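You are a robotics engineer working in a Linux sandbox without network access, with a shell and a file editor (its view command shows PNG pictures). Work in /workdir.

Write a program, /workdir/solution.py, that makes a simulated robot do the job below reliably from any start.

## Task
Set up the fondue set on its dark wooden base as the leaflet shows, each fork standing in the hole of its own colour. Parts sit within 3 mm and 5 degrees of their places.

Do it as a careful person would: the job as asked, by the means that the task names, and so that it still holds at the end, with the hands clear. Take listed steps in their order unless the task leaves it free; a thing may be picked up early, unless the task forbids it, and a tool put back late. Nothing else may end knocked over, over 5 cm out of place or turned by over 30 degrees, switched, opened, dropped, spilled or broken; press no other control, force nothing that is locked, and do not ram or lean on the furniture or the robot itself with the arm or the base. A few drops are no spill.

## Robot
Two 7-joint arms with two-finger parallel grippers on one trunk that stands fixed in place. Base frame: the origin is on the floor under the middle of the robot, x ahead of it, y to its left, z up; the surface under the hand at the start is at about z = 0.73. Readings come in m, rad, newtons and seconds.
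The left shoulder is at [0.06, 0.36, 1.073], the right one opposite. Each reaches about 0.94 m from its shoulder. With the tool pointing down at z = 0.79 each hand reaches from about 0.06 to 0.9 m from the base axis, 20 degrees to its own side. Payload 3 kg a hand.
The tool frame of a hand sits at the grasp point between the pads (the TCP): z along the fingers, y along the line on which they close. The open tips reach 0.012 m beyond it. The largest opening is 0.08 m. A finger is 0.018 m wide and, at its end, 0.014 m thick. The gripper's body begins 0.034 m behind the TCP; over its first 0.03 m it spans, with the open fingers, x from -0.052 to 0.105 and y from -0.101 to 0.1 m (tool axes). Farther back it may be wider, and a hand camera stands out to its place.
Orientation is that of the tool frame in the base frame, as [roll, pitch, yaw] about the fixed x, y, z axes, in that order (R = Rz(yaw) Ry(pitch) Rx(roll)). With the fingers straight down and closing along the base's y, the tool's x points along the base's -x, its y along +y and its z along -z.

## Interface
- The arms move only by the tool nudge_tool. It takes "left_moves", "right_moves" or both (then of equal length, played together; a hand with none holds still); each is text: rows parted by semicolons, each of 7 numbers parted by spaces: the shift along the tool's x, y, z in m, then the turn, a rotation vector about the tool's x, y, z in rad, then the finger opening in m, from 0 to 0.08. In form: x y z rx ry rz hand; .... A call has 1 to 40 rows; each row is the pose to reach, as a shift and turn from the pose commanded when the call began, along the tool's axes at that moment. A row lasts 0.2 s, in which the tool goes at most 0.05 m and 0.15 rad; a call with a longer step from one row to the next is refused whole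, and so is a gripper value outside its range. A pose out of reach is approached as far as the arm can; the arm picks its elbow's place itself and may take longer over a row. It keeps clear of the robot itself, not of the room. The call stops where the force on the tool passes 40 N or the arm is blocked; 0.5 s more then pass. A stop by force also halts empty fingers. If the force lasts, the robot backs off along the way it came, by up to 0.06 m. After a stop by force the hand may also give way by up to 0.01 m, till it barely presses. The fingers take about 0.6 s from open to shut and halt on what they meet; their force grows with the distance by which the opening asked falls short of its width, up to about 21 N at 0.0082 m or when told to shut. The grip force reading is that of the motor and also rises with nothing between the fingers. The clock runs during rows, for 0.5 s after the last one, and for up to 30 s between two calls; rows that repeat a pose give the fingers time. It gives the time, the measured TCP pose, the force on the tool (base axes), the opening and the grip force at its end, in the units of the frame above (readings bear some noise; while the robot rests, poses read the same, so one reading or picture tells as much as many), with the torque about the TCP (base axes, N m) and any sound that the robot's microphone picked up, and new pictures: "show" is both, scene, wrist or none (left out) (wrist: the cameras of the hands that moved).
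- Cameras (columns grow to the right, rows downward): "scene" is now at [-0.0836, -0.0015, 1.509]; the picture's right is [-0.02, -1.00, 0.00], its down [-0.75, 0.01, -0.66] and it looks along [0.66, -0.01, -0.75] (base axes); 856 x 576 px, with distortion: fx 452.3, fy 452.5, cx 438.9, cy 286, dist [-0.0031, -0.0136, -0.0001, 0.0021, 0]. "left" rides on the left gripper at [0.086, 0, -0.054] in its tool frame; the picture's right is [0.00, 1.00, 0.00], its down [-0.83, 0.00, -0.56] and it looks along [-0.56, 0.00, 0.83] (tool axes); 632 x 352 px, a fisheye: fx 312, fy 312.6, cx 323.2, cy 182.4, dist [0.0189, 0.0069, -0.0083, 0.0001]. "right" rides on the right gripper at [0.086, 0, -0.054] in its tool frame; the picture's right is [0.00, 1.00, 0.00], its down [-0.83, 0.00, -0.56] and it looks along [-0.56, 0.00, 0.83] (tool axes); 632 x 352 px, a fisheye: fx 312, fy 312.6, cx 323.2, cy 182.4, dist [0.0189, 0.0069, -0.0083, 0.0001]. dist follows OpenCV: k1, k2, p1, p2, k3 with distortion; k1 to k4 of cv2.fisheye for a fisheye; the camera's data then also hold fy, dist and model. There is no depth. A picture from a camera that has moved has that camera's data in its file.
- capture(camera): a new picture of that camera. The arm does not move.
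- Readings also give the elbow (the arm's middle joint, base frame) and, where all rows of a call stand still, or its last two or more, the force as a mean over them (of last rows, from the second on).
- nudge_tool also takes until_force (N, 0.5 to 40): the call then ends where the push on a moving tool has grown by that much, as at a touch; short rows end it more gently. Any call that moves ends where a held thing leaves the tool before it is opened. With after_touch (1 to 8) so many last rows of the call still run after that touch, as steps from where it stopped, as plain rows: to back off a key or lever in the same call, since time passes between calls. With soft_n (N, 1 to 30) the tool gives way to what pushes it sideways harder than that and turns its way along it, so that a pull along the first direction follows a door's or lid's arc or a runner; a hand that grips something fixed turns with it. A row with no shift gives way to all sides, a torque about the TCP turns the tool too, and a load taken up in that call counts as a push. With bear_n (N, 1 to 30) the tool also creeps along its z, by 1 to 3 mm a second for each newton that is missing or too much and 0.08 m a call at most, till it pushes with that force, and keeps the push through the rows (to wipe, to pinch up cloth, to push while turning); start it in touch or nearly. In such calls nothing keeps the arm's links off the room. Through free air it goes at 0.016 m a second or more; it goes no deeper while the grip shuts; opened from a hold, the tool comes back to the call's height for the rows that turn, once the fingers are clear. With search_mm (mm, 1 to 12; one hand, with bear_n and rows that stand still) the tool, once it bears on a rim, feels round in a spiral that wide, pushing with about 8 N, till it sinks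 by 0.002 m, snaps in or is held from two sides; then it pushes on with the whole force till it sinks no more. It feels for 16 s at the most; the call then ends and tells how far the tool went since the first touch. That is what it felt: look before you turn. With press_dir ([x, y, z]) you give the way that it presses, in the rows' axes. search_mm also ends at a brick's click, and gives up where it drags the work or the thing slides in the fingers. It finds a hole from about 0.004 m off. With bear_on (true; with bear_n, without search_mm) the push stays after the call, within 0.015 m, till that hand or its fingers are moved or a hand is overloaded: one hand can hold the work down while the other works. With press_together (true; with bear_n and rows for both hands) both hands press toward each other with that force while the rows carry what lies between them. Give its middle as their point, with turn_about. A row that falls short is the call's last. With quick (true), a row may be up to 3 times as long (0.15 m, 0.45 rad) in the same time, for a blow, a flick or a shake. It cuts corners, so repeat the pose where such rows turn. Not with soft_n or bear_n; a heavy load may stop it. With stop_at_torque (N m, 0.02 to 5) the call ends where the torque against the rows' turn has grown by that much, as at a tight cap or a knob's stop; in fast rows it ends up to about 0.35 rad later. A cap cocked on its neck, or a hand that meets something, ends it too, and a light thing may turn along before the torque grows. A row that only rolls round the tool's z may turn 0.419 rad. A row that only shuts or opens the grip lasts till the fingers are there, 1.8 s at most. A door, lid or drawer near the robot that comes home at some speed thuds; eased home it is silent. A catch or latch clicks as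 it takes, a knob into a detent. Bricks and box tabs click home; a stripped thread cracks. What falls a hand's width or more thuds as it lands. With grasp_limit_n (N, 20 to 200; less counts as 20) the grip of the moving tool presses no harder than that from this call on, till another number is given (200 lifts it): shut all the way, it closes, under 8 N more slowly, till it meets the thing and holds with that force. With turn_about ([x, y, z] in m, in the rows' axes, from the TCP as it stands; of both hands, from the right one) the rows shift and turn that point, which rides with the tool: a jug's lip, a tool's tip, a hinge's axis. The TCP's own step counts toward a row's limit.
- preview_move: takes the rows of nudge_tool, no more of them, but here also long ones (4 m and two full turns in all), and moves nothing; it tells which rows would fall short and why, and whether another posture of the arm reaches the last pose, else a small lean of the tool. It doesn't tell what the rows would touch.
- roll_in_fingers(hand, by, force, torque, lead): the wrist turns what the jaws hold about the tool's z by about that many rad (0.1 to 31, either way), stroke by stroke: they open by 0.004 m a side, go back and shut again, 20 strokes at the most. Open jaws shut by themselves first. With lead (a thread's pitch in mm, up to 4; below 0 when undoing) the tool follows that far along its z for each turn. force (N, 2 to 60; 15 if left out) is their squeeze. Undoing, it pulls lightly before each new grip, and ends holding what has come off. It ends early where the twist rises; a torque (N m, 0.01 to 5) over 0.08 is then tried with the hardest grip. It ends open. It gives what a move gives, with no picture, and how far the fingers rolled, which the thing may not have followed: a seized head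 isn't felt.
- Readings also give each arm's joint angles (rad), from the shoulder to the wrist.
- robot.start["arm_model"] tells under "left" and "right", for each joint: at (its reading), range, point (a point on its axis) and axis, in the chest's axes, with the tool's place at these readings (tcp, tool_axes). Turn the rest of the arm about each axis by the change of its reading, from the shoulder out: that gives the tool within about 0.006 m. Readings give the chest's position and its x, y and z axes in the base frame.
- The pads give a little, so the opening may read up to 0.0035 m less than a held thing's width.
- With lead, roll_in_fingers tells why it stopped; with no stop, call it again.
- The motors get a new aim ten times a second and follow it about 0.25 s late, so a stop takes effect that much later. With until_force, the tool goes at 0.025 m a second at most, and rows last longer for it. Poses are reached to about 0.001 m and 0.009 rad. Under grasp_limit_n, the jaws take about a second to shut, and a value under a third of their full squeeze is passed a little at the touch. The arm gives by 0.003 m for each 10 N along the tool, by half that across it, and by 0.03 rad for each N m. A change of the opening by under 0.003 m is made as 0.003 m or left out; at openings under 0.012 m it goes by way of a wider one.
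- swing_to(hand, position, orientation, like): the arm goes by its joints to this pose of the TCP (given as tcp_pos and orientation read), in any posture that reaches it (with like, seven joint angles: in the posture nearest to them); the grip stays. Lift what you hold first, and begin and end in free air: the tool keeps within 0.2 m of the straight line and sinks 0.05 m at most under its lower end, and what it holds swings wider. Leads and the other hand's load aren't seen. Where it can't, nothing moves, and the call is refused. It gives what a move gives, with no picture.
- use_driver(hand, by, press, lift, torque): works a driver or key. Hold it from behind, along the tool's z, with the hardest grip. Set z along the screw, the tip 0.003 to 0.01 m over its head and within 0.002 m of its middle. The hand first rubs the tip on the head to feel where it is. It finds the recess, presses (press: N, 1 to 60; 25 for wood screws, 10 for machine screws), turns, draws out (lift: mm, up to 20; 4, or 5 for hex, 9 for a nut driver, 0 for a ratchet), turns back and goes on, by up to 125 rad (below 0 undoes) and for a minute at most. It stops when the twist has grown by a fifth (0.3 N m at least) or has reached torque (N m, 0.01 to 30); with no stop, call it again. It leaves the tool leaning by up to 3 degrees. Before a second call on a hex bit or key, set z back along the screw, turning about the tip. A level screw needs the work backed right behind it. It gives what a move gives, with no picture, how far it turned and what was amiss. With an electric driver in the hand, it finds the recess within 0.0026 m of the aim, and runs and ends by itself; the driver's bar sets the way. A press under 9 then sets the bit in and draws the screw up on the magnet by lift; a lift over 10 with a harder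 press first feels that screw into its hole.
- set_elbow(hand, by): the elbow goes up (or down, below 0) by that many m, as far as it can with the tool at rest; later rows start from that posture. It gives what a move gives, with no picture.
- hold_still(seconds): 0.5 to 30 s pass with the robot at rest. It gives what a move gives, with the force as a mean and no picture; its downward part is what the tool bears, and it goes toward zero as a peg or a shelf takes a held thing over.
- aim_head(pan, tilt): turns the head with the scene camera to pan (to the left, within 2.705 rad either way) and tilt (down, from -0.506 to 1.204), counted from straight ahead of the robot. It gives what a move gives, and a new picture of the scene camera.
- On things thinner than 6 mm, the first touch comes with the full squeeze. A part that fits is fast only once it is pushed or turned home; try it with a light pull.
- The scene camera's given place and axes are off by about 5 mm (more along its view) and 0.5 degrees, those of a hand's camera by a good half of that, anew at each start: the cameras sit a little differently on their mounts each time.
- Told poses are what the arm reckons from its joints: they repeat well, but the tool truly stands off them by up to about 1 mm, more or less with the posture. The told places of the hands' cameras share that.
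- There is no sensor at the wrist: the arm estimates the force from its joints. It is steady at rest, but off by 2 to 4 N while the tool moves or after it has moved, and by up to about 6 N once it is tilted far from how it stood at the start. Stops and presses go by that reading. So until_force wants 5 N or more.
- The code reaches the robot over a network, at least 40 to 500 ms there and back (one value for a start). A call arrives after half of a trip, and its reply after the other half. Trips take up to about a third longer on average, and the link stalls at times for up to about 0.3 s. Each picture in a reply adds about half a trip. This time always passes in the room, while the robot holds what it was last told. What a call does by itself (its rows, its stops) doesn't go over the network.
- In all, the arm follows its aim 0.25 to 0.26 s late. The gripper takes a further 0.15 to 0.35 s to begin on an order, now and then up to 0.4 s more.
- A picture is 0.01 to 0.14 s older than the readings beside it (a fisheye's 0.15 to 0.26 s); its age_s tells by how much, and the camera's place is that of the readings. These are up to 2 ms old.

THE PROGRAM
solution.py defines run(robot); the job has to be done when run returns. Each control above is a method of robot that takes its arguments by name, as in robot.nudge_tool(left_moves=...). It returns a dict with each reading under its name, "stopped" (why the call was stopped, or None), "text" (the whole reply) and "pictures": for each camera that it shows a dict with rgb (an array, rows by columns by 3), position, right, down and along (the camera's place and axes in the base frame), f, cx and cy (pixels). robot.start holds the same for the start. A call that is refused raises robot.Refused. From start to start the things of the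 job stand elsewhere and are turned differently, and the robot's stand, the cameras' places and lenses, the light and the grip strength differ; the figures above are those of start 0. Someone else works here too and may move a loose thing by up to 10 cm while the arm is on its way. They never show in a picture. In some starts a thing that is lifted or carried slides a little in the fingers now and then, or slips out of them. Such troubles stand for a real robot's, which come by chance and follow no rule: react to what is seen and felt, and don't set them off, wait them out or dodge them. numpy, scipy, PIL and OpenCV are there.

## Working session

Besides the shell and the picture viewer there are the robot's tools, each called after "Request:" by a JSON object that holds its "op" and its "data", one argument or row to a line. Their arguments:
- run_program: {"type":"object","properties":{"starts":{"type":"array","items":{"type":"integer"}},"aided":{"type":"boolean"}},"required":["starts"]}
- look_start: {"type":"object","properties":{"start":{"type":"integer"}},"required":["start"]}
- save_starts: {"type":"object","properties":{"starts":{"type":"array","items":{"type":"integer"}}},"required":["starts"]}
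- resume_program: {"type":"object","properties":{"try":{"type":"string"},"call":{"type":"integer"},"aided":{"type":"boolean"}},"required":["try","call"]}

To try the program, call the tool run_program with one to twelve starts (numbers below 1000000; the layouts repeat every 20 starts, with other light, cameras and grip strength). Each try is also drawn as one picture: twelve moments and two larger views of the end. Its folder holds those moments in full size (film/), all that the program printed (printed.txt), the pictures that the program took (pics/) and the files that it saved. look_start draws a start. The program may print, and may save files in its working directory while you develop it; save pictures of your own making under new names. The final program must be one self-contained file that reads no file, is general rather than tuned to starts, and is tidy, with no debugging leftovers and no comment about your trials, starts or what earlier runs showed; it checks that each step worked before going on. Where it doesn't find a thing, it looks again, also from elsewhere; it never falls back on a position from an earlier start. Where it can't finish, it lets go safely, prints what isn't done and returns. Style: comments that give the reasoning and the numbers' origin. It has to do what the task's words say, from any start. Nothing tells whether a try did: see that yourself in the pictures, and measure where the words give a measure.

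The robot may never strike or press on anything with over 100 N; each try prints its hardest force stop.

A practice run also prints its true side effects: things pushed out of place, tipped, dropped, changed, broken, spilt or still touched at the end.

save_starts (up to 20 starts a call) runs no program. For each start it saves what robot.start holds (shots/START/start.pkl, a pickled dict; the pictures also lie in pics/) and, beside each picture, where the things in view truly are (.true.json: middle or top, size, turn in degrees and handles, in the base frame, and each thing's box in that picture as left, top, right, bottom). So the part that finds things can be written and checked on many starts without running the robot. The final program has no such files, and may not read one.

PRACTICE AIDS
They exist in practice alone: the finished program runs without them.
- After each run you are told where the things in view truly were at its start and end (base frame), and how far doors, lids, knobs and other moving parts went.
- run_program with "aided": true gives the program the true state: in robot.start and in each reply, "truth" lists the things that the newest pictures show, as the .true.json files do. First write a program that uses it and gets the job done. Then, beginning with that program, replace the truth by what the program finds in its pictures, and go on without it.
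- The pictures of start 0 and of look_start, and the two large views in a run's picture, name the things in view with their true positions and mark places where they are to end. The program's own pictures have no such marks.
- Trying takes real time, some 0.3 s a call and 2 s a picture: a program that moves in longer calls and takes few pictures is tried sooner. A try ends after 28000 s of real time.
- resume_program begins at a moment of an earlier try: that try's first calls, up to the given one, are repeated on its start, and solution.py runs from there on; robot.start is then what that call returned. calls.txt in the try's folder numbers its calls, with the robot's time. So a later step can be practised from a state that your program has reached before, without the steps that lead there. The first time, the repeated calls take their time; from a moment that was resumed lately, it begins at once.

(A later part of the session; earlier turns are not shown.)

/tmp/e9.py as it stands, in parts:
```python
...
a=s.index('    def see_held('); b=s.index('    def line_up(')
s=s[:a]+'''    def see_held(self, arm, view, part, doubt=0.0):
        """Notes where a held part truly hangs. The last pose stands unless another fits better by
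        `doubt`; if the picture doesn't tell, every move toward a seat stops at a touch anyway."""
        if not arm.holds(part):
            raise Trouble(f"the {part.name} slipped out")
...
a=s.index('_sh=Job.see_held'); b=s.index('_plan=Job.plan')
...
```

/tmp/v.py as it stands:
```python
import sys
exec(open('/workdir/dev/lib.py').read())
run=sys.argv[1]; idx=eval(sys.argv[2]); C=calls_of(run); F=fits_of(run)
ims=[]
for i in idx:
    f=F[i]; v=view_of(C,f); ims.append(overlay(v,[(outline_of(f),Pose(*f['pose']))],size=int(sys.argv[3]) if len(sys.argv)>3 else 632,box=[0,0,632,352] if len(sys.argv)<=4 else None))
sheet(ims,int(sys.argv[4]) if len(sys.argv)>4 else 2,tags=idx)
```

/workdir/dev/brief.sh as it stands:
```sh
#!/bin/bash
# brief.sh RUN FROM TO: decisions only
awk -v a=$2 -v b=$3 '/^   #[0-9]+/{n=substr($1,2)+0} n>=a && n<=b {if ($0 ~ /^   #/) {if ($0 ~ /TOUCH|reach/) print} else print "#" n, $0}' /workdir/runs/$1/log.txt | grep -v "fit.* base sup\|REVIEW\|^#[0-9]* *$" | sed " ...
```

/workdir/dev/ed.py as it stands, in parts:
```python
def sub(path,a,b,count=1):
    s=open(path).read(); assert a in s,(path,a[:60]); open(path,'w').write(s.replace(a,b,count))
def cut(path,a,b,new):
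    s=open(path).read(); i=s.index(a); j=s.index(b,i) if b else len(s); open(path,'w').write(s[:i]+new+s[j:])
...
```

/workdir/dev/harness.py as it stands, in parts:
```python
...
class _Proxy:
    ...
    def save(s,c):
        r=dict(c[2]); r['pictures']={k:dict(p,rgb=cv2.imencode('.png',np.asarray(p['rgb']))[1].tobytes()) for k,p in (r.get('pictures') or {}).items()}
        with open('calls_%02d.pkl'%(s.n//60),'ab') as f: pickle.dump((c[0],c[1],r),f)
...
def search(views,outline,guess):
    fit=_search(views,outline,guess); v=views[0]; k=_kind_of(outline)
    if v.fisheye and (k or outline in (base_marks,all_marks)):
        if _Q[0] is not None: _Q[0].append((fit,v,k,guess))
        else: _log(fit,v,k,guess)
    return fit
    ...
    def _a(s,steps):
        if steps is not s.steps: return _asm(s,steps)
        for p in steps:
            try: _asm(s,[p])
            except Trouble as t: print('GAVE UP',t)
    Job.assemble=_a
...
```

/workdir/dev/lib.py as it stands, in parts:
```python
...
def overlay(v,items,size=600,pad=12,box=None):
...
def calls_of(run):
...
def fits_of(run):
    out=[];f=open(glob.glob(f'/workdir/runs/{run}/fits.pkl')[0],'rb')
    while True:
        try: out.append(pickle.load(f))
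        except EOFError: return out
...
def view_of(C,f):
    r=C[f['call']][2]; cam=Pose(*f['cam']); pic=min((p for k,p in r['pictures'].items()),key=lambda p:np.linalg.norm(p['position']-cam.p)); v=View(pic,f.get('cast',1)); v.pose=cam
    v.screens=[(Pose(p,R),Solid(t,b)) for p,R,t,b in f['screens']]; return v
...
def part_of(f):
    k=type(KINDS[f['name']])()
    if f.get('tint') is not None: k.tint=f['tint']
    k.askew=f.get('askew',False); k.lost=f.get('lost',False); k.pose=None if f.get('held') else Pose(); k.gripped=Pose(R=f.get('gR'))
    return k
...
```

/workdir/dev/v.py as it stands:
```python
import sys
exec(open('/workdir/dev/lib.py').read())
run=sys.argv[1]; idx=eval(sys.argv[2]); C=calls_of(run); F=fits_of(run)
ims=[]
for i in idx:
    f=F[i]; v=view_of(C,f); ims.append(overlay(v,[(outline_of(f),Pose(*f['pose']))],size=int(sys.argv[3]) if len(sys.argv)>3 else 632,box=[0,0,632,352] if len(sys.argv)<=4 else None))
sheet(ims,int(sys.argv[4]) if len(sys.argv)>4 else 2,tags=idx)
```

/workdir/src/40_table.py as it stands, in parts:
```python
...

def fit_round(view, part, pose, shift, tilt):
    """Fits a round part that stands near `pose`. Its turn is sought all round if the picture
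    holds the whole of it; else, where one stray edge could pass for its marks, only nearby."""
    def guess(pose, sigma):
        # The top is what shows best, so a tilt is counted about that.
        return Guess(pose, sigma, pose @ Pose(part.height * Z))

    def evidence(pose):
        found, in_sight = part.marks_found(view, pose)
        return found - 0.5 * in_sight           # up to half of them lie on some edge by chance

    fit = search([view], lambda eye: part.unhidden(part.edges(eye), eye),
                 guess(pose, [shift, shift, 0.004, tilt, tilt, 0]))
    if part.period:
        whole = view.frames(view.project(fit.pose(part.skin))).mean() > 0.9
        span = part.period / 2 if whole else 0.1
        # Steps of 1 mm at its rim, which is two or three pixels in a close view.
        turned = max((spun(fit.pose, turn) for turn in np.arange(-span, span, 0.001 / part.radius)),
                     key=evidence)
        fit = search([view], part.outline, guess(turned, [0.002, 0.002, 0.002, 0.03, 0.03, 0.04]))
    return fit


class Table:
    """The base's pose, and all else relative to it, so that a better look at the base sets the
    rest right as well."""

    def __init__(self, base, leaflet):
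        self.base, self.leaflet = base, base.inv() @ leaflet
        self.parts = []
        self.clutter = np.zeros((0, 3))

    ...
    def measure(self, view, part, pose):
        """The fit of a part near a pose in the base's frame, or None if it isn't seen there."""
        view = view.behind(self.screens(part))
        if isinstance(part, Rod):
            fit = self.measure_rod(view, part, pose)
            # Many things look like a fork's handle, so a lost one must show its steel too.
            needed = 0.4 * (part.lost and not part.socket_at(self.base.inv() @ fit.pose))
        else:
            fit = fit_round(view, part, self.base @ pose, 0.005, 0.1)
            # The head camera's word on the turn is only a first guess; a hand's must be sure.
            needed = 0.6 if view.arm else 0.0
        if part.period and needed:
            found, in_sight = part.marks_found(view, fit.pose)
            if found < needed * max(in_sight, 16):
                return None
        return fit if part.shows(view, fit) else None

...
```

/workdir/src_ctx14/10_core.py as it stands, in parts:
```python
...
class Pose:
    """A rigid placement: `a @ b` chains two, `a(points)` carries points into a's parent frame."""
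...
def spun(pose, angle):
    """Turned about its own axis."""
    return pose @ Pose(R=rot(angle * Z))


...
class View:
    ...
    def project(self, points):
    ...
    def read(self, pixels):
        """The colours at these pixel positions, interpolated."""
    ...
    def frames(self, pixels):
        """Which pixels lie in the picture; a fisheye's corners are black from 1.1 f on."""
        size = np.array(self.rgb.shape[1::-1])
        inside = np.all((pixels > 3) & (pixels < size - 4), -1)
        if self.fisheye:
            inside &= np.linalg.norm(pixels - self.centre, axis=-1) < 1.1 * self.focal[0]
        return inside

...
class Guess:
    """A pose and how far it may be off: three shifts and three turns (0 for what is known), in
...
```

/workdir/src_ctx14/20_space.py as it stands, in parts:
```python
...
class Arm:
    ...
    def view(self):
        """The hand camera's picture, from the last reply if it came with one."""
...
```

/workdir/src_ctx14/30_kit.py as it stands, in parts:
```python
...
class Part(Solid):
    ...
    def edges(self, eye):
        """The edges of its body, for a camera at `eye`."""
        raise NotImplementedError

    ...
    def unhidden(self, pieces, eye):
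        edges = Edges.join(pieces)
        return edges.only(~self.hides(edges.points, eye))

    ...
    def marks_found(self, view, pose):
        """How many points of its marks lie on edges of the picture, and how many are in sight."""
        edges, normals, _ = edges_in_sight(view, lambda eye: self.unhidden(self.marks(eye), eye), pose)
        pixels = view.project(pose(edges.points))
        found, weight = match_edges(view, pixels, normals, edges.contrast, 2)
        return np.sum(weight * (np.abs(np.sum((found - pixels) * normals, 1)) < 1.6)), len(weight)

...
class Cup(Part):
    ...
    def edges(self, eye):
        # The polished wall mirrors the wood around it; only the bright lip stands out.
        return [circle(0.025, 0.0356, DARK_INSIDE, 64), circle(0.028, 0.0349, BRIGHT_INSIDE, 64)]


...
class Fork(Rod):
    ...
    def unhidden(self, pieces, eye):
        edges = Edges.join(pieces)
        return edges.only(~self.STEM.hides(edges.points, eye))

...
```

Request:
{"op": "run_program", "data": {
  "starts": [301,305,310,317],
  "aided": true
}}

```text
start 301: the program ran to its end; ended at 644 s after 197 calls; force stops 0; side effects: none; picture: runs/031_start301/film.png
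truly, at the start (base frame, m): burner cup middle [0.485, 0.174, 0.753], turned -177.0 degrees; burner crown middle [0.558, -0.161, 0.751], turned 37.0 degrees; stand leg middle [0.565, -0.25, 0.786], turned 90.0 degrees; stand leg middle [0.565, -0.295, 0.786], turned 90.0 degrees; stand leg middle [0.565, -0.34, 0.786], turned 90.0 degrees; pot ring middle [0.745, -0.53, 0.751], turned 90.0 degrees; cheese pot middle [0.785, 0.111, 0.779], turned 134.0 degrees; splash collar middle [0.587, -0.45, 0.751], turned 90.0 degrees; fondue fork middle [0.575, 0.153, 0.836], turned 90.0 degrees; fondue fork middle [0.575, 0.027, 0.836], turned 90.0 degrees; fondue fork middle [0.575, 0.195, 0.836], turned 90.0 degrees; fondue fork middle [0.575, -0.015, 0.836], turned 90.0 degrees; fondue fork middle [0.575, 0.111, 0.836], turned 90.0 degrees; fondue fork middle [0.575, 0.069, 0.836], turned 90.0 degrees; fondue base middle [0.727, -0.2, 0.761], turned 90.0 degrees; fondue parts board middle [0.665, -0.2, 0.749], turned 90.0 degrees
truly, at the end (base frame, m): burner cup middle [0.726, -0.2, 0.767], turned 93.0 degrees; burner crown middle [0.726, -0.2, 0.79], turned 29.0 degrees; stand leg middle [0.757, -0.149, 0.794], turned 113.0 degrees; stand leg middle [0.756, -0.251, 0.794], turned 108.0 degrees; stand leg middle [0.668, -0.2, 0.794], turned 97.0 degrees; pot ring middle [0.727, -0.201, 0.833], turned -150.0 degrees; cheese pot middle [0.727, -0.199, 0.871], turned 90.0 degrees; splash collar middle [0.729, -0.2, 0.915], turned 46.0 degrees; fondue fork middle [0.575, 0.153, 0.836], turned 90.0 degrees; fondue fork middle [0.575, 0.027, 0.836], turned 90.0 degrees; fondue fork middle [0.575, 0.195, 0.836], turned 90.0 degrees; fondue fork middle [0.575, -0.015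, 0.836], turned 90.0 degrees; fondue fork middle [0.575, 0.111, 0.836], turned 90.0 degrees; fondue fork middle [0.575, 0.069, 0.836], turned 90.0 degrees; fondue leaflet middle [0.4, -0.4, 0.863], turned 90.0 degrees; teal t-shirt middle [0.468, 0.478, 0.752], its own corners (two of the hem, then the upper outer ends) [[0.426, 0.498, 0.731], [0.461, 0.464, 0.752], [0.384, 0.545, 0.733], [0.436, 0.404, 0.731]], the middle of its top edge [0.568, 0.556, 0.734], 24% lying open
 TROUBLES #20 SLIP, #33 practice drop, #57 practice drop, #93 practice drop, #129 practice drop, #153 practice drop, #178 practice drop misfits cu0.2 cr0.3 le0.2 le0.3 le0.1 ri0.4 po0.4 co0.8 []

start 305: the program ran to its end; ended at 915 s after 220 calls; force stops 0; side effects: none; picture: runs/031_start305/film.png
truly, at the start (base frame, m): burner cup middle [0.461, 0.082, 0.757], turned -78.0 degrees; burner crown middle [0.528, -0.088, 0.751], turned 3.0 degrees; stand leg middle [0.515, -0.15, 0.786], turned 90.0 degrees; stand leg middle [0.515, -0.195, 0.786], turned 90.0 degrees; stand leg middle [0.515, -0.24, 0.786], turned 90.0 degrees; pot ring middle [0.695, -0.43, 0.751], turned 90.0 degrees; cheese pot middle [0.716, 0.18, 0.779], turned 14.0 degrees; splash collar middle [0.537, -0.35, 0.751], turned 90.0 degrees; fondue fork middle [0.525, 0.253, 0.836], turned 90.0 degrees; fondue fork middle [0.525, 0.127, 0.836], turned 90.0 degrees; fondue fork middle [0.525, 0.295, 0.836], turned 90.0 degrees; fondue fork middle [0.525, 0.085, 0.836], turned 90.0 degrees; fondue fork middle [0.525, 0.211, 0.836], turned 90.0 degrees; fondue fork middle [0.525, 0.169, 0.836], turned 90.0 degrees; peg middle [0.355, 0.255, 0.738], turned -175.0 degrees; peg middle [0.36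, 0.2, 0.738], turned 174.0 degrees
truly, at the end (base frame, m): burner cup middle [0.677, -0.1, 0.767], turned -122.0 degrees; burner crown middle [0.677, -0.099, 0.79], turned 0.0 degrees; stand leg middle [0.706, -0.151, 0.794], turned 106.0 degrees; stand leg middle [0.618, -0.1, 0.794], turned 98.0 degrees; pot ring middle [0.677, -0.1, 0.833], turned 90.0 degrees; cheese pot middle [0.677, -0.101, 0.871], turned -90.0 degrees; splash collar middle [0.677, -0.1, 0.915], turned 102.0 degrees; fondue fork middle [0.525, 0.253, 0.836], turned 90.0 degrees; fondue fork middle [0.525, 0.127, 0.836], turned 90.0 degrees; fondue fork middle [0.525, 0.295, 0.836], turned 90.0 degrees; fondue fork middle [0.525, 0.085, 0.836], turned 90.0 degrees; fondue fork middle [0.525, 0.211, 0.836], turned 90.0 degrees; fondue fork middle [0.525, 0.169, 0.836], turned 90.0 degrees; teal t-shirt middle [0.418, 0.578, 0.752], its own corners (two of the hem, then the upper outer ends) [[0.376, 0.598, 0.731], [0.411, 0.564, 0.752], [0.334, 0.645, 0.733], [0.386, 0.504, 0.731]], the middle of its top edge [0.517, 0.656, 0.734], 24% lying open; fondue leaflet middle [0.35, -0.3, 0.863], turned 90.0 degrees
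 TROUBLES #23 practice drop, #46 practice drop, #81 practice drop, #88 no grip on the leg had room and reach, #125 practice drop, #134 SLIP, #143 SLIP, #175 practice drop, #202 practice drop misfits cu0.2 cr0.2 le0.2 le0.2 le0.1 ri0.4 po0.3 co0.2 []

start 310: the program ran to its end; ended at 1153 s after 310 calls; force stops 0; side effects: none; picture: runs/031_start310/film.png
truly, at the start (base frame, m): burner cup middle [0.547, -0.032, 0.754], turned -19.0 degrees; burner crown middle [0.625, -0.12, 0.751], turned 90.0 degrees; stand leg middle [0.615, -0.2, 0.786], turned 90.0 degrees; stand leg middle [0.615, -0.245, 0.786], turned 90.0 degrees; stand leg middle [0.615, -0.29, 0.786], turned 90.0 degrees; pot ring middle [0.795, -0.48, 0.751], turned 90.0 degrees; cheese pot middle [0.784, 0.103, 0.779], turned 75.0 degrees; splash collar middle [0.637, -0.4, 0.751], turned 90.0 degrees; fondue fork middle [0.625, 0.203, 0.836], turned 90.0 degrees; fondue fork middle [0.625, 0.077, 0.836], turned 90.0 degrees; fondue fork middle [0.625, 0.245, 0.836], turned 90.0 degrees; fondue fork middle [0.625, 0.035, 0.836], turned 90.0 degrees; fondue fork middle [0.625, 0.161, 0.836], turned 90.0 degrees; fondue fork middle [0.625, 0.119, 0.836], turned 90.0 degrees; fondue leaflet middle [0.45, -0.35, 0.863], turned 90.0 degrees; peg middle [0.455, 0.205, 0.738], turned -175.0 degrees
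truly, at the end (base frame, m): burner cup middle [0.777, -0.15, 0.767], turned -70.0 degrees; burner crown middle [0.778, -0.15, 0.79], turned 120.0 degrees; stand leg middle [0.807, -0.099, 0.794], turned -166.0 degrees; stand leg middle [0.806, -0.201, 0.794], turned 117.0 degrees; stand leg middle [0.718, -0.151, 0.794], turned 141.0 degrees; pot ring middle [0.795, -0.481, 0.751], turned -30.0 degrees; cheese pot middle [0.777, -0.149, 0.87], turned -90.0 degrees; splash collar middle [0.778, -0.15, 0.915], turned 74.0 degrees; fondue fork middle [0.625, 0.203, 0.836], turned 90.0 degrees; fondue fork middle [0.625, 0.077, 0.836], turned 90.0 degrees; fondue fork middle [0.625, 0.245, 0.836], turned 90.0 degrees; fondue fork middle [0.625, 0.035, 0.836], turned 90.0 degrees; fondue fork middle [0.625, 0.161, 0.836], turned 90.0 degrees; fondue fork middle [0.625, 0.119, 0.836], turned 90.0 degrees; teal t-shirt middle [0.518, 0.528, 0.752], its own corners (two of the hem, then the upper outer ends) [[0.476, 0.548, 0.731], [0.511, 0.514, 0.752], [0.434, 0.595, 0.733], [0.486, 0.454, 0.731]], the middle of its top edge [0.618, 0.606, 0.734], 24% lying open; fondue leaflet middle [0.45, -0.35, 0.863], turned 90.0 degrees
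 TROUBLES #23 practice drop, #46 practice drop, #81 practice drop, #164 practice drop, #192 practice drop, #226 no grip on the pot had room and reach, #250 practice drop, #267 no grip on the ring had room and reach, #274 no grip on the ring had room and reach, #282 no grip on the ring had room and reach, #289 no grip on the ring had room and reach, #296 no grip on the ring had room and reach, #304 no grip on the ring had room and reach, #309 the ring did not get to its place misfits cu0.3 cr0.2 le0.2 le0.1 le0.1 riinf po0.8 co0.9 []

start 317: the program ran to its end; ended at 981 s after 251 calls; force stops 0; side effects: none; picture: runs/031_start317/film.png
truly, at the start (base frame, m): burner cup middle [0.557, -0.079, 0.757], turned 9.0 degrees; burner crown middle [0.439, -0.018, 0.747], turned -55.0 degrees; stand leg middle [0.515, -0.15, 0.786], turned 90.0 degrees; stand leg middle [0.515, -0.195, 0.786], turned 90.0 degrees; stand leg middle [0.515, -0.24, 0.786], turned 90.0 degrees; pot ring middle [0.695, -0.43, 0.751], turned 90.0 degrees; cheese pot middle [0.75, 0.181, 0.779], turned 7.0 degrees; splash collar middle [0.537, -0.35, 0.751], turned 90.0 degrees; fondue fork middle [0.525, 0.253, 0.836], turned 90.0 degrees; fondue fork middle [0.525, 0.127, 0.836], turned 90.0 degrees; fondue fork middle [0.525, 0.295, 0.836], turned 90.0 degrees; fondue fork middle [0.525, 0.085, 0.836], turned 90.0 degrees; fondue fork middle [0.525, 0.211, 0.836], turned 90.0 degrees; fondue fork middle [0.525, 0.169, 0.836], turned 90.0 degrees; peg middle [0.355, 0.255, 0.738], turned -175.0 degrees; peg middle [0.36, 0.2, 0.738], turned 174.0 degrees
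truly, at the end (base frame, m): burner cup middle [0.677, -0.101, 0.767], turned 23.0 degrees; burner crown middle [0.676, -0.101, 0.79], turned -90.0 degrees; stand leg middle [0.706, -0.049, 0.794], turned 105.0 degrees; stand leg middle [0.706, -0.151, 0.794], turned 92.0 degrees; stand leg middle [0.618, -0.1, 0.794], turned 98.0 degrees; pot ring middle [0.676, -0.101, 0.833], turned 90.0 degrees; cheese pot middle [0.676, -0.1, 0.871], turned -90.0 degrees; splash collar middle [0.677, -0.1, 0.915], turned 92.0 degrees; fondue fork middle [0.525, 0.253, 0.836], turned 90.0 degrees; fondue fork middle [0.525, 0.127, 0.836], turned 90.0 degrees; fondue fork middle [0.525, 0.295, 0.836], turned 90.0 degrees; fondue fork middle [0.525, 0.085, 0.836], turned 90.0 degrees; fondue fork middle [0.525, 0.211, 0.836], turned 90.0 degrees; fondue fork middle [0.525, 0.169, 0.836], turned 90.0 degrees; teal t-shirt middle [0.418, 0.578, 0.752], its own corners (two of the hem, then the upper outer ends) [[0.376, 0.598, 0.731], [0.411, 0.564, 0.752], [0.334, 0.645, 0.733], [0.386, 0.504, 0.731]], the middle of its top edge [0.518, 0.656, 0.734], 24% lying open; fondue leaflet middle [0.35, -0.3, 0.863], turned 90.0 degrees
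 TROUBLES #24 practice drop, #58 practice drop, #104 practice drop, #140 practice drop, #166 practice drop, #194 practice drop, #211 no grip on the pot had room and reach, #216 no grip on the pot had room and reach, #238 no hand camera can get a view there, #247 the pot was not found, #250 the pot did not get to its place misfits cu0.2 cr0.6 le0.3 le0.2 le0.2 riinf poinf co0.2 []
```

```bash
cd /workdir; dev/brief.sh 031_start310 190 240 160 | grep -v "held tcp\|kept tcp"; echo ------; dev/brief.sh 031_start317 192 225 160 | grep -v "held tcp\|kept tcp"
```

```text
#192 PRACTICE DROP
#194 fit[144] pot sup 0.11 view 0.78 p [761.1 -22.8 738.7] tilt 9.2 yaw 30.3 marks 0.47/22 NOSHOW |  [ 3.1 -54.8 -25.3] tilt 39.0 yaw 74.0
#194 find pot False 25s
#194 pot: practice drop
#194 CHECK_BOARD 
#198 fit[146] ring sup 0.66 view 0.99 p [ 776. -151.1 828.4] tilt 0.5 yaw -28.4 marks 0.72/56 |  [-1. -0. -0.1] tilt 0.0 yaw 90.0
#198 CARRY pot
#198 SEEK pot
#199 find pot True 26s
#199 fit[147] pot sup 0.84 view 0.93 p [762.9 9.2 772.3] tilt 39.8 yaw 77.2 FOUND marks 0.98/60 |  [-0.9 0.5 -0.4] tilt 39.0 yaw 74.0
#199 CONFIRM pot
#200 fit[148] pot sup 0.82 view 1.00 p [762.5 9.6 772.7] tilt 39.5 yaw 77.6 marks 0.86/44 |  [-1.4 0.8 0.2] tilt 39.0 yaw 74.0
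#200 plan pot left score -1.00 lean 62 grip [ 0. 73. 66.] target [-0. -0. 93.]
#200 plan pot left score -1.00 lean 62 grip [ 0. 73. 66.] target [-0. -0. 93.]
#200 plan pot left score -1.00 lean 62 grip [ 0. 73. 66.] target [-0. -0. 93.]
#200 plan pot left score -1.00 lean 62 grip [ 0. 73. 66.] target [-0. -0. 93.]
#200 TAKE_APART pot
#200 plan pot left score 1.00 lean 37 grip [-58. -44. 66.] target [254. -8. 2.]
#200 plan pot left score 1.00 lean 37 grip [-58. -44. 66.] target [254. -8. 2.]
#200 STAND ring
#200 CARRY ring
#200 plan ring right score 0.29 lean 22 grip [-57. 15. 9.] target [-329. -19. 7.]
#202 fit[149] ring sup 0.67 view 0.95 p [ 776.5 -150.3 828.8] tilt 0.1 yaw -30.2 marks 0.95/60 |  [-0.5 0.7 0.3] tilt 0.0 yaw 90.0
#202 plan ring right score 0.29 lean 22 grip [-57. 15. 9.] target [-329. -19. 7.]
#202 GRASP ring right score 0.29 lean 22 grip [-57. 15. 9.] target [-329. -19. 7.]
#205 INSERT ring
 #209 t764 R rows 15 {uf6} -> p [ 851.2 -466. 755.5] F [-0.3 -0.9 -0.8] w 21.4 TOUCH e23/-1 
#212 fit[158] ring sup 0.88 view 0.95 p [ 793.4 -480.5 746.4] tilt 0.2 yaw -150.2 marks 0.97/60 |  [-1.6 0.5 -0.1] tilt 0.0 yaw -30.0
#212 => ring off [-0.4 -0.8 1.1] tilt 0.1 yaw -120.0 misfit 0.47
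#212 STAND pot
#212 CARRY pot
#212 plan pot left score 1.00 lean 37 grip [-58. -44. 66.] target [254. -8. 2.]
#215 fit[159] pot sup 0.91 view 0.96 p [763.6 10. 773.9] tilt 39.4 yaw 77.2 marks 1.00/37 |  [-0.5 1.1 1.4] tilt 39.0 yaw 74.0
#215 plan pot left score 1.00 lean 37 grip [-58. -44. 66.] target [254. -8. 2.]
#215 GRASP pot left score 1.00 lean 37 grip [-58. -44. 66.] target [254. -8. 2.]
#218 INSERT pot
 #223 t808 L rows 13 {uf6} -> p [757.7 170.2 806.5] F [-0.7 0.3 -4.9] w 4.0 TOUCH e42/-6 
#226 fit[168] pot sup 0.78 view 0.93 p [785. 103. 740.9] tilt 0.5 yaw -104.4 marks 0.89/38 |  [ 0.3 -0.1 1.4] tilt 0.0 yaw -104.0
#226 => pot off [ 0.7 -0.4 -0.6] tilt 0.4 yaw 0.1 misfit 0.34
#226 pot: no grip on the pot had room and reach
#226 CHECK_BOARD 
#230 fit[169] ring sup 0.82 view 0.96 p [ 793.7 -481.5 745.6] tilt 0.3 yaw -150.3 marks 0.89/60 |  [-1.3 -0.5 -0.9] tilt 0.0 yaw -30.0
#230 CARRY pot
#230 plan pot right score 0.16 lean 0 grip [ 58. -44. 66.] target [ 0. -0. 93.]
#232 fit[170] pot sup 0.79 view 0.93 p [784.6 103.3 740.5] tilt 0.4 yaw -104.1 marks 0.83/38 |  [-0.2 0.1 1. ] tilt 0.0 yaw -104.0
#232 plan pot right score 0.20 lean 0 grip [ 58. -44. 66.] target [ 0. -0. 93.]
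#232 GRASP pot right score 0.20 lean 0 grip [ 58. -44. 66.] target [ 0. -0. 93.]
#235 INSERT pot
 #239 t858 R rows 13 {uf6} -> p [ 733.6 -207. 899. ] F [ 0. -1.2 -3.6] w 4.0 TOUCH e13/0 
------
#194 PRACTICE DROP
#196 fit[144] collar sup 0.43 view 0.91 p [ 532. -209.4 740.2] tilt 4.0 yaw 7.4 NOSHOW |  [ 1.4 -0.8 -16.8] tilt 16.0 yaw 98.0
#196 find collar True 11s
#196 fit[145] collar sup 0.84 view 1.00 p [ 531.4 -209.1 759.4] tilt 16.5 yaw 0.0 FOUND |  [-2. -1.5 1.9] tilt 16.0 yaw 98.0
#196 collar: practice drop
#196 CHECK_BOARD 
#199 fit[147] pot sup 0.76 view 1.00 p [ 675.1 -101. 832. ] tilt 0.5 yaw -66.2 marks 0.79/59 |  [-0.9 -1.4 0.5] tilt 0.0 yaw -90.0
#199 CARRY collar
#199 plan collar right score 1.00 lean 7 grip [ 11. -40. 25.] target [ 0. -0. 164.]
#200 fit[148] collar sup 0.88 view 0.91 p [ 532.3 -208.4 758.8] tilt 15.8 yaw 0.0 |  [-0.9 -0.8 1.4] tilt 16.0 yaw 98.0
#200 plan collar right score 1.00 lean 7 grip [ 11. -40. 25.] target [ 0. -0. 164.]
#200 GRASP collar right score 1.00 lean 7 grip [ 11. -40. 25.] target [ 0. -0. 164.]
#203 INSERT collar
 #207 t676 R rows 13 {uf6} -> p [ 683.9 -140.9 929.4] F [0.3 0.8 2. ] w 4.3 TOUCH e37/-4 
#210 fit[157] collar sup 0.86 view 0.89 p [ 676. -101.3 904.1] tilt 0.3 yaw -7.5 |  [-0.9 -1.3 1.1] tilt 0.0 yaw 92.0
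#210 => collar off [ 0.1 -0.3 0.2] tilt 0.2 yaw -97.5 misfit 0.11
#211 fit[158] sup 0.95 view 0.73 p [523.6 82.6 739.5] tilt 0.2 yaw 89.9 marks 0.89/38 |  [-1.3 -2.1 0.5] tilt 0.0 yaw 90.0
#211 fit[159] sup 0.84 view 0.73 p [523.6 124.5 739.5] tilt 0.2 yaw 89.9 marks 0.83/36 |  [-1.5 -2.7 0.5] tilt 0.0 yaw 90.0
#211 fit[160] sup 1.00 view 0.52 p [523.7 166.1 739.5] tilt 0.4 yaw 90.0 marks 1.00/15 |  [-1.6 -3.5 0.5] tilt 0.0 yaw 90.0
#211 fit[161] sup 0.93 view 0.44 p [524. 208.2 739.5] tilt 0.4 yaw 90.0 marks 1.00/6 |  [-1.4 -3.4 0.5] tilt 0.0 yaw 90.0
#211 fit[162] sup 0.86 view 0.73 p [524.2 250. 739.5] tilt 0.5 yaw 90.0 marks 0.91/34 |  [-1.3 -3.6 0.5] tilt 0.0 yaw 90.0
#211 fit[163] sup 0.82 view 0.73 p [524. 291.8 739.4] tilt 0.5 yaw 90.0 marks 0.97/34 |  [-1.2 -4. 0.4] tilt 0.0 yaw 90.0
#211 fit[165] collar sup 0.77 view 1.00 p [ 676.9 -101.6 903.8] tilt 0.2 yaw -7.5 |  [-0.1 -1.6 0.8] tilt 0.0 yaw 92.0
#211 CARRY pot
#211 plan pot left score -1.00 lean 23 grip [ 0. 73. 66.] target [-0. 1. 93.]
#211 plan pot left score -1.00 lean 23 grip [ 0. 73. 66.] target [-0. 1. 93.]
#211 plan pot left score -1.00 lean 23 grip [ 0. 73. 66.] target [-0. 1. 93.]
#211 plan pot left score -1.00 lean 23 grip [ 0. 73. 66.] target [-0. 1. 93.]
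#211 TAKE_APART pot
#211 pot: no grip on the pot had room and reach
#211 CHECK_BOARD 
#214 fit[167] ring sup 0.00 view 0.00 p [ 674.8 -100.8 829.7] tilt 0.5 yaw -92.0 marks 0.00/0 NOSHOW |  [-1.1 0.2 1.2] tilt 0.0 yaw 90.0
#214 CARRY pot
#214 SEEK pot
#215 find pot True 6s
#215 fit[168] pot sup 0.56 view 0.92 p [679.4 -99.7 839.8] tilt 4.4 yaw -89.9 FOUND marks 0.80/50 |  [ 0.8 -1.3 8.2] tilt 0.0 yaw -90.0
#215 CONFIRM pot
#216 fit[170] pot sup 0.49 view 0.84 p [ 671.7 -104.2 848.2] tilt 0.2 yaw -25.2 marks 0.19/41 |  [-4.4 -4.1 16.7] tilt 0.0 yaw -90.0
#216 find pot True 8s
#216 fit[171] pot sup 0.61 view 0.26 p [668.3 -71.8 739.1] tilt 3.8 yaw 21.1 FOUND marks 0.80/29 |  [ -5.1 28.4 -92.5] tilt 0.0 yaw -90.0
#216 plan pot left score -1.00 lean 26 grip [ 0. 73. 66.] target [-0. 0. 93.]
#216 plan pot left score -1.00 lean 26 grip [ 0. 73. 66.] target [-0. 0. 93.]
#216 plan pot left score -1.00 lean 26 grip [ 0. 73. 66.] target [-0. 0. 93.]
#216 plan pot left score -1.00 lean 26 grip [ 0. 73. 66.] target [-0. 0. 93.]
#216 TAKE_APART pot
#216 pot: no grip on the pot had room and reach
#216 CHECK_BOARD 
#219 fit[173] ring sup 0.13 view 0.32 p [ 674.5 -102.9 829.9] tilt 1.1 yaw -19.3 marks 0.59/6 NOSHOW |  [-1.5 -1.9 1.4] tilt 0.0 yaw 90.0
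#219 CARRY pot
#219 SEEK pot
#220 find pot False 7s
#222 find pot True 9s
#222 fit[174] pot sup 0.81 view 0.33 p [ 803.1 -124.3 741.4] tilt 5.3 yaw 80.1 FOUND marks 0.92/36 |  [126. -27.8 -90.2] tilt 0.0 yaw -90.0
#222 CONFIRM pot
#223 fit[175] pot sup 0.04 view 0.56 p [ 806.7 -122.8 742.8] tilt 6.9 yaw 96.0 marks 0.25/19 NOSHOW |  [128.2 -26.9 -89. ] tilt 0.0 yaw -90.0
#223 find pot False 8s
#224 find pot False 7s
#225 find pot False 5s
```

```bash
cd /workdir && python dev/v.py 031_start317 "[147]" 700 1; grep -n "fit\[1[34][0-9]\] pot" runs/031_start317/log.txt | tail -3 | cut -c1-200
```

```text
436:      fit[137] pot sup 0.74 view 0.45 p [ 676.8 -100.5  841.7] d [-0.  0. -0.] tilt 0.2 yaw -90.0 kept tcp [ 43.  -57.   66.3] best 0.76 [ 0.1  0.5 -0.3] marks 0.82/37 | vs truth [0.7 0.6 1.2] til
443:      fit[140] pot sup 0.74 view 0.94 p [676.6 -99.6 831.9] d [ 0.1  0.3 -0.2] tilt 0.1 yaw -89.9 marks 0.68/37 | vs truth [0.7 0.4 0.4] tilt 0.0 yaw -90.0
476:      fit[147] pot sup 0.76 view 1.00 p [ 675.1 -101.   832. ] d [-0.4  0.9 -0.1] tilt 0.5 yaw -66.2 marks 0.79/59 | vs truth [-0.9 -1.4  0.5] tilt 0.0 yaw -90.0
```

View /tmp/a.png

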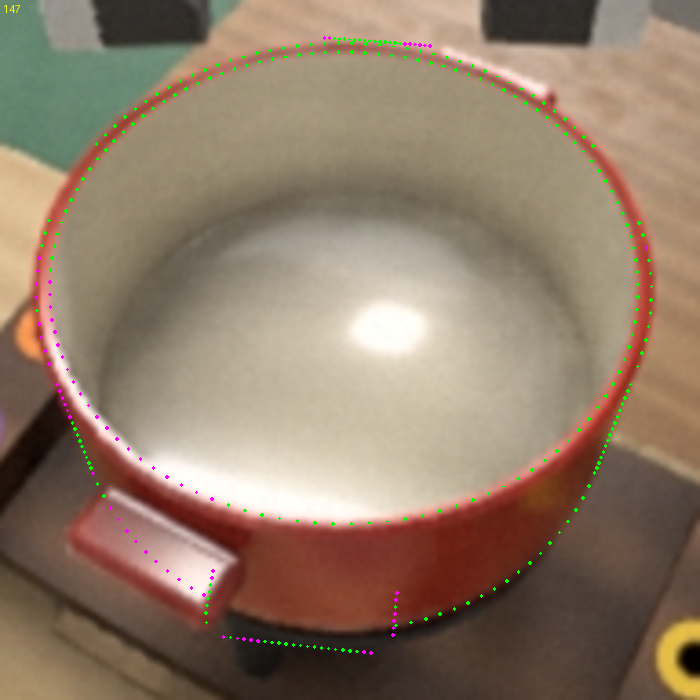

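```bash
cd /workdir && cat > /tmp/t2.py <<'E'
exec(open('/workdir/dev/lib.py').read())
C=calls_of('031_start317'); F=fits_of('031_start317'); f=F[147]; v=view_of(C,f); P=part_of(f); pose=Pose(*f['pose'])
for d in range(-32,10,2):
    q=spun(pose,np.radians(d)); a,b=P.marks_found(v,q); print(d,round(a,1),b,round(a-.5*b,1),end=' | ')
overlay(v,[(P.outline,spun(pose,np.radians(-24)))],700).save('/tmp/a.png')
E
python /tmp/t2.py; sed -n '/^def match_edges/,/^def /p' src/10_core.py; cat dev/potdata.py | head -40; cat dev/t_round.py | head -30
```

```text
-32 25.0 62 -6.0 | -30 25.1 62 -5.9 | -28 34.7 62 3.7 | -26 27.2 60 -2.8 | -24 41.0 60 11.0 | -22 36.4 60 6.4 | -20 26.5 60 -3.5 | -18 30.5 60 0.5 | -16 31.2 59 1.7 | -14 27.6 59 -1.9 | -12 29.5 59 -0.0 | -10 33.2 59 3.7 | -8 40.2 59 10.7 | -6 42.0 59 12.5 | -4 43.0 59 13.5 | -2 41.1 59 11.6 | 0 46.9 59 17.4 | 2 44.7 60 14.7 | 4 41.6 60 11.6 | 6 37.7 60 7.7 | 8 36.9 60 6.9 | def match_edges(view, pixels, normals, contrast, reach):
    """Looks for each edge point up to `reach` pixels along its normal. Gives the pixels found
    and a weight from 0 (nothing there) to 1 (a clear edge)."""
    along = np.column_stack([-normals[:, 1], normals[:, 0]])
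    steps = np.arange(-np.ceil(reach) - 1.5, np.ceil(reach) + 1.6, 0.5)
    probes = pixels[:, None] + steps[None, :, None] * normals[:, None]
    profile = np.mean([view.read(probes + s * along[:, None]) for s in (-1, 0, 1)], 0)
    rise, strength = edge_rise(profile[:, :-4], profile[:, 4:], contrast[:, None])
    steps, left, mid, right = steps[3:-3], rise[:, :-2], rise[:, 1:-1], rise[:, 2:]
    peaks = np.where((mid >= left) & (mid > right), np.maximum(strength[:, 1:-1], 0), 0)
    best = np.argmax(np.sqrt(peaks) * np.exp(-0.5 * (steps / reach) ** 2), 1)
    rows = np.arange(len(pixels))
    a, b, c = left[rows, best], mid[rows, best], right[rows, best]
    offset = steps[best] + 0.5 * np.clip(0.5 * (a - c) / (a - 2 * b + c - 1e-9), -0.5, 0.5)
    return pixels + offset[:, None] * normals, np.clip((peaks[rows, best] - 0.04) / 0.12, 0, 1)


class Fit:
    """A fitted pose, the share of its visible edges that were found in place (support), the
    share that was visible, and a merit that also counts against straying from the guess."""

    def __init__(self, pose, support, in_view, oddness):
        self.pose, self.support, self.in_view = pose, support, in_view
        self.merit = support * min(in_view / 0.3, 1) - 0.004 * oddness


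class Guess:
    """A pose and how far it may be off: three shifts and three turns (0 for what is known), in
    the axes and about the origin of `frame`, which is the pose itself if left out."""

    def __init__(self, pose, sigma, frame=None):
        self.frame = frame or pose
        self.relative = self.frame.inv() @ pose
        self.sigma = np.asarray(sigma, float)
        self.free = np.flatnonzero(self.sigma)

    def at(self, x):
        return self.frame.stepped(x) @ self.relative

    def oddness(self, x):
        return np.sum((x[..., self.free] / self.sigma[self.free]) ** 2, -1)


def refine(views, outline, guess, x=None, reaches=(4, 2.5, 2, 1.5)):
exec(open('/workdir/dev/lib.py').read())
def obs_of(runs,name,kind):
    """(run, call, view, true thing, fitted pose, guess) for each distinct picture in which `name` was fitted"""
    out=[]
    for run in runs:
        C=calls_of(run);F=fits_of(run);seen={}
        for i,f in enumerate(F):
            if f['name']!=kind.name: continue
            T=[t for t in C[f['call']][2].get('truth') or [] if t['name']==name]
            if not T: continue
            c=Pose(*f['pose'])(kind.height/2*Z); t=min(T,key=lambda t:np.linalg.norm(c-t['centre']))
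            if np.linalg.norm(c-t['centre'])>.03: continue
            if f['call'] in seen: seen[f['call']]['pose']=Pose(*f['pose']); continue
            side=min(('left','right'),key=lambda s:np.linalg.norm(pose_of(C[f['call']][2],s).p-f['cam'][0])); r=C[f['call']][2]
            seen[f['call']]=o=dict(run=run,call=f['call'],i=i,v=view_of(C,f),t=t,pose=Pose(*f['pose']),f=f,tool=pose_of(r,side),w=r[side+'_gripper_width'],side=side); out.append(o)
    return out
RUNS=['009_start0','010_start0','010_start8','011_start1','011_start2','011_start3','011_start8']
# t_round.py RUN KIND DROPCALL "[calls]" : wide search for a dropped round part
import sys; exec(open('/workdir/dev/st.py').read())
run,kind,drop,calls=sys.argv[1],globals()[sys.argv[2]],int(sys.argv[3]),eval(sys.argv[4]); C=calls_of(run); states=sorted(int(n[-7:-4]) for n in glob.glob(f'/workdir/runs/{run}/state_*.pkl'))
name=[k for k,v in NAMES.items() if type(v) is kind][0]; ims=[]; tags=[]
for call in calls:
    r=C[call][2]; side=[s for s in ('left','right') if s in r['pictures']]; t=[t for t in r.get('truth',[]) if t['name']==name]
    if not side or not t or 'left_tcp_pos' not in r: continue
    job,_=job_at(run,max(s for s in states if s<drop),call,C); T=job.table; part=T.of(kind)[0]; t=t[0]
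    arm=job.arms[side[0]=='right']; v=arm.view()
    for q in T.parts:
        if q is not part and q.pose and not isinstance(q,Rod) and not any(np.linalg.norm((T.base@q.pose)(q.middle)-u['centre'])<.01 for u in C[drop][2]['truth']+r['truth'] if NAMES.get(u['name']).__class__ is type(q)) and any(NAMES.get(u['name']).__class__ is type(q) for u in r['truth']): q.pose=None
    d=min([C[drop][2][s+'_tcp_pos'] for s in ('left','right')],key=lambda p:np.linalg.norm(np.subtract(p,t['centre'])))
    part.pose=upright(T.base.inv()(np.array(d))*(1,1,0)); part.missed_at=[part.pose]; part.lost=part.askew=True
    t0=time.time(); G=T.dropped_guesses(v,part); t1=time.time()-t0; s='%d d%.2f %.0fs true %d:'%(call,np.linalg.norm(v.pose.p-t['centre']),t1,t['tilt'])
    fits=[(i,f) for i,g in enumerate(G) if (f:=T.measure(v,part,T.base.inv()@g))]; fits.sort(key=lambda f:-f[1].support*np.sqrt(f[1].in_view))
    for i,f in fits[:3]: s+=' [%d s%.2f v%.2f t%.0f e%.0f]'%(i,f.support,f.in_view,np.degrees(f.pose.tilt),1e3*np.linalg.norm(f.pose(part.middle)-t['centre']))
    if not fits: s+=' none; guesses '+' '.join('t%.0f/e%.0f'%(np.degrees(g.tilt),1e3*np.linalg.norm(g(part.middle)-t['centre'])) for g in G[:5])
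    print(s,flush=True)
    if G: ims.append(overlay(v.behind(T.screens(part)),[(part.outline,fits[0][1].pose if fits else G[0])],240,pad=25)); tags.append(call)
if ims: sheet(ims,6,out='/tmp/%s.png'%sys.argv[2],tags=tags)
```

```bash
cd /workdir && cat > /tmp/e.py <<'E'
exec(open('/workdir/dev/ed.py').read())
cut(T,'def fit_round(','class Table:','''def fit_round(view, part, pose, was_seated):
    """Fits a round part that stands near `pose`. Its turn is sought all round if the picture
    holds the whole of it; else, where one stray edge could pass for its marks, only nearby."""
    def guess(pose, sigma):
        # The top is what shows best, so a tilt is counted about that.
        return Guess(pose, sigma, pose @ Pose(part.height * Z))

    def evidence(turn):
        # Half of the marks lie on some edge by chance. A part in its seat is seldom turned.
        found, in_sight = part.marks_found(view, spun(fit.pose, turn))
        return found - (0.3 if was_seated and abs(turn) < 0.05 else 0.5) * in_sight

    fit = search([view], lambda eye: part.unhidden(part.edges(eye), eye),
                 guess(pose, [0.005, 0.005, 0.004, 0.1, 0.1, 0]))
    if part.period:
        whole = view.frames(view.project(fit.pose(part.skin))).mean() > 0.9
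        span = part.period / 2 if whole else 0.1
        # Steps of 1 mm at its rim, which is two or three pixels in a close view.
        turned = spun(fit.pose, max(np.arange(-span, span, 0.001 / part.radius), key=evidence))
        fit = search([view], part.outline, guess(turned, [0.002, 0.002, 0.002, 0.03, 0.03, 0.04]))
    return fit


''')
sub(T,"fit = fit_round(view, part, self.base @ pose, 0.005, 0.1)","fit = fit_round(view, part, self.base @ pose, pose is part.pose and part.misfit < 1)")
# harness: goon mode keeps earlier steps in the list, as the real loop does
sub('/workdir/dev/harness.py',"""        for p in steps:
            try: _asm(s,[p])
            except Trouble as t: print('GAVE UP',t)""","""        left=list(steps)
        while True:
            try: return _asm(s,left)
            except Trouble as t: print('GAVE UP',t); left.remove(next(p for p in left if p.misfit>p.allowed))""")
E
python /tmp/e.py; grep -n "fit_round" src/*.py dev/harness.py; sed -n 1,150p src/40_table.py
```

```text
src/40_table.py:157:def fit_round(view, part, pose, was_seated):
src/40_table.py:316:            fit = fit_round(view, part, self.base @ pose, pose is part.pose and part.misfit < 1)
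dev/harness.py:49:_fr=fit_round
dev/harness.py:50:def fit_round(view,part,pose,*a):


# ---------------------------------------------------------------------------------------------
# Finding things, and what is known of the table
# ---------------------------------------------------------------------------------------------

TABLE_LEVEL = 0.73              # as given; the base's fit then tells it more finely
# How far things may stand from where they are expected, as (three shifts, three turns).
BASE_FROM_AFAR = (0.008, 0.008, 0.008, 0.004, 0.004, 0.015)
BASE_FROM_NEAR = (0.002, 0.002, 0.0015, 0.004, 0.004, 0.006)
BESIDE_BOARD = (0.025, 0.015, 0.004, 0.01, 0.01, 0.03)
IN_SOCKET = (0.003, 0.003, 0.001, 0.02, 0.02, 0.03)
ON_END = (0.008, 0.008, 0.001, 0.01, 0.01, 0)
LYING = (0.005, 0.002, 0.008, 0.03, 0.1, 0)     # x across the rod and level, z along it
LOCATED = (0.002, 0.002, 0.002, 0.01, 0.01, 0)
# What one picture leaves open of a rod's pose, with z along the line of sight and x across the rod.
ONE_SIDED = (0.0015, 0.003, 0.015, 0.2, 0.02, 0.02)
HELD_UP = (0.003, 0.003, 0.003, 0.025, 0.025, 0)
# A lost part may be anywhere this near to where it was last known, and stand on a block.
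DOUBT = Solid([(0.0, 0.07, BLOCK_TOP, BLOCK_TOP)]).points(FINE)


def slopes(view, places):
    """The picture redrawn on a grid of places, as if all that it shows lay in their plane: for
    each colour, the slope of its logarithm, as a complex number."""
    pixels = view.project(places)
    shade = np.log(view.read(pixels) + 25)
    return (cv2.Sobel(shade, -1, 0, 1) + 1j * cv2.Sobel(shade, -1, 1, 0)) * view.frames(pixels)[..., None]


def peaks(scores, count):
    """The cells of the highest peaks that stand at least 2 cm apart."""
    cells = np.argwhere((scores >= cv2.dilate(scores, np.ones((17, 17)))) & (scores > 0))
    return [tuple(cell) for cell in cells[np.argsort(-scores[tuple(cells.T)])[:count]]]


def cell_place(cell, z):
    return np.append(HeightMap.ORIGIN + np.multiply(cell, HeightMap.CELL), z)


def roundness(view, circles, places, axis=Z):
    """For each of a grid of places, how well the picture's edges run round it on these circles
    (radius, height along `axis`)."""
    votes = 0
    for radius, z in circles:
        slope = slopes(view, places + z * axis)
        # Squaring a slope doubles its angle, so it counts the same whichever side is lighter.
        edges = np.sum(slope ** 2, -1) / (np.sum(np.abs(slope) ** 2, -1) + 0.5)
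        offsets = grid(*[(radius + 0.008, HeightMap.CELL)] * 2) @ [1, 1j]
        band = np.exp(-0.5 * ((np.abs(offsets) - radius) / 0.002) ** 2)
        ring = band / band.sum() * np.exp(2j * np.angle(offsets))
        votes += (cv2.filter2D(edges.real.astype(np.float32), -1, ring.real)
                  + cv2.filter2D(edges.imag.astype(np.float32), -1, ring.imag))
    return votes


def bars(view, rod, level, where):
    """The places and directions of the clearest bars of a rod's colour and size at this level,
    among the cells `where`."""
    radius, bottom, top = rod.barrel
    pixels = view.project(HeightMap.places(level))
    likeness = rod.likeness(view.read(pixels)).astype(np.float32)
    offsets = grid(*[((top - bottom) / 2, HeightMap.CELL)] * 2) @ [1, 1j]
    angles, scores = np.radians(np.arange(0, 180, 7.5)), []
    for angle in angles:
        local = offsets * np.exp(-1j * angle)
        strips = [np.exp(-0.5 * ((local.imag - side * (radius + 0.007)) / 0.002) ** 2)
                  * (np.abs(local.real) < 0.4 * (top - bottom)) for side in (0, 1, -1)]
        middle, left, right = (cv2.filter2D(likeness, -1, strip / strip.sum()) for strip in strips)
        scores.append(middle - np.maximum(left, right))
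    scores = np.array(scores) * view.frames(pixels) * where
    return [(cell_place(cell, level), heading(angles[np.argmax(scores[:, cell[0], cell[1]])]))
            for cell in peaks(scores.max(0) - scores.max() / 4, 12)]


def resting(floor, rod, place, way, eye):
    """The poses, lowest first, in which a rod rests on the floor and looks, from `eye`, as if its
    barrel were at `place` and it pointed along `way`; straight up stands for a rod on end. One
    picture tells a thin thing's distance and pitch poorly, so each pitch is slid along the line of
    sight as far as it can go. It rests where the end that stops it changes."""
    radius, bottom, top = rod.barrel
    spine = np.arange(0, rod.height, 0.004)
    radii = np.where((spine >= bottom) & (spine < top), radius, 0.002)
    sight, centre = unit(place - eye), rod.surface.mean(0)
    slides = place + np.arange(-0.25, 0.1, 0.0005)[:, None, None] * sight
    slides = slides[np.logical_and.accumulate(floor.gap(slides) > 0)]
    across = unit(np.cross(way, sight))
    level = unit(np.cross(across, Z) * (np.cross(across, Z) @ way))
    axes = [Z] if way is Z else [rot(np.radians(pitch) * across) @ level for pitch in np.arange(-75, 76, 2.5)]
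    poses, ends = [], []
    for axis in axes:
        underside = np.outer(spine - rod.barrel_middle[2], axis) - np.outer(radii, Z) * np.hypot(*axis[:2])
        R = upright((0, 0, 0), np.arctan2(axis[1], axis[0]) + np.pi / 2).R @ rot(np.arccos(axis[2]) * X)
        for middle in slides[floor.gap(underside + slides) > 0][-1:]:
            poses.append(Pose(middle[0] - R @ rod.barrel_middle, R))
            gaps = floor.gap((underside + middle + 0.0005 * sight)[:, None])
            ends.append(spine[np.argmin(gaps)] > centre[2])
    heights = np.array([pose(centre)[2] for pose in poses])
    picks = {i + int(heights[i + 1] < heights[i]) for i in np.flatnonzero(np.diff(ends))}
    return [poses[i] for rank, i in enumerate(np.argsort(heights)) if i in picks or rank == 0][:3]


def fit_rod(view, rod, pose, sigma):
    """Fits a rod that is in no socket, and so may be turned about its barrel's middle."""
    return search([view], rod.outline, Guess(pose, sigma, pose @ Pose(rod.barrel_middle)))


def one_sided(rod, pose, eye):
    """The guess at a rod's pose that is left by one picture, taken from `eye`."""
    sight = unit(pose(rod.barrel_middle) - eye)
    across = unit(np.cross(pose.axis, sight))
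    return Guess(pose, ONE_SIDED,
                 Pose(pose(rod.barrel_middle), np.column_stack([across, np.cross(sight, across), sight])))


def triangulate(views, rod, pose):
    """The first view tells the plane through its camera in which a rod lies. Of all shifts and
    turns in that plane, this is the one at which every view shows the barrel's colour best."""
    guess = one_sided(rod, pose, views[0].pose.p)
    x = grid((0, 1), (0.015, 0.003), (0.1, 0.004), (1.2, 0.04), (0, 1), (0, 1)).reshape(-1, 6)
    spine = guess.relative(np.linspace(*rod.barrel[1:], 12)[:, None] * Z)
    points = guess.frame(carried(spine, x[:, :3], Rotation.from_rotvec(x[:, 3:]).as_matrix()))
    scores = sum(rod.likeness(view.read(view.project(points))).mean(-1) for view in views)
    return guess.at(x[np.argmax(scores)])


def base_guesses(view):
    """Poses at which six round marks lie like the base's paint rings."""
    level = TABLE_LEVEL + BOARD_THICKNESS
    marks = roundness(view, [(PAINT_RADIUS, BLOCK_TOP), (FORK_HOLE_RADIUS, BLOCK_TOP)],
                      HeightMap.places(level))
    marks = cv2.dilate(marks, np.ones((3, 3)))
    yaws, scores = np.radians(np.arange(0, 180, 2)), []
    for yaw in yaws:
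        steps = np.round(FORK_HOLES @ rot(yaw * Z).T / HeightMap.CELL).astype(int)[:, :2]
        scores.append(sum(np.roll(marks, -step, (0, 1)) for step in steps))
    scores = np.array(scores)
    return [upright(cell_place(cell, level), yaws[np.argmax(scores[:, cell[0], cell[1]])] + end)
            for cell in peaks(scores.max(0), 3) for end in (0, np.pi)]


def find_base(view):
    """The best fit of base and board anywhere in a picture from afar."""
    return max((search([view], base_outline, Guess(pose, [0.006, 0.006, 0.006, 0, 0, 0.02]))
                for pose in base_guesses(view)), key=lambda fit: fit.support)


def find_leaflet(view, base):
    """The leaflet stands along the side of the board that bears the racks, facing it."""
    side = BOARD[1][1] + LEAFLET_DEPTH + 0.01
```

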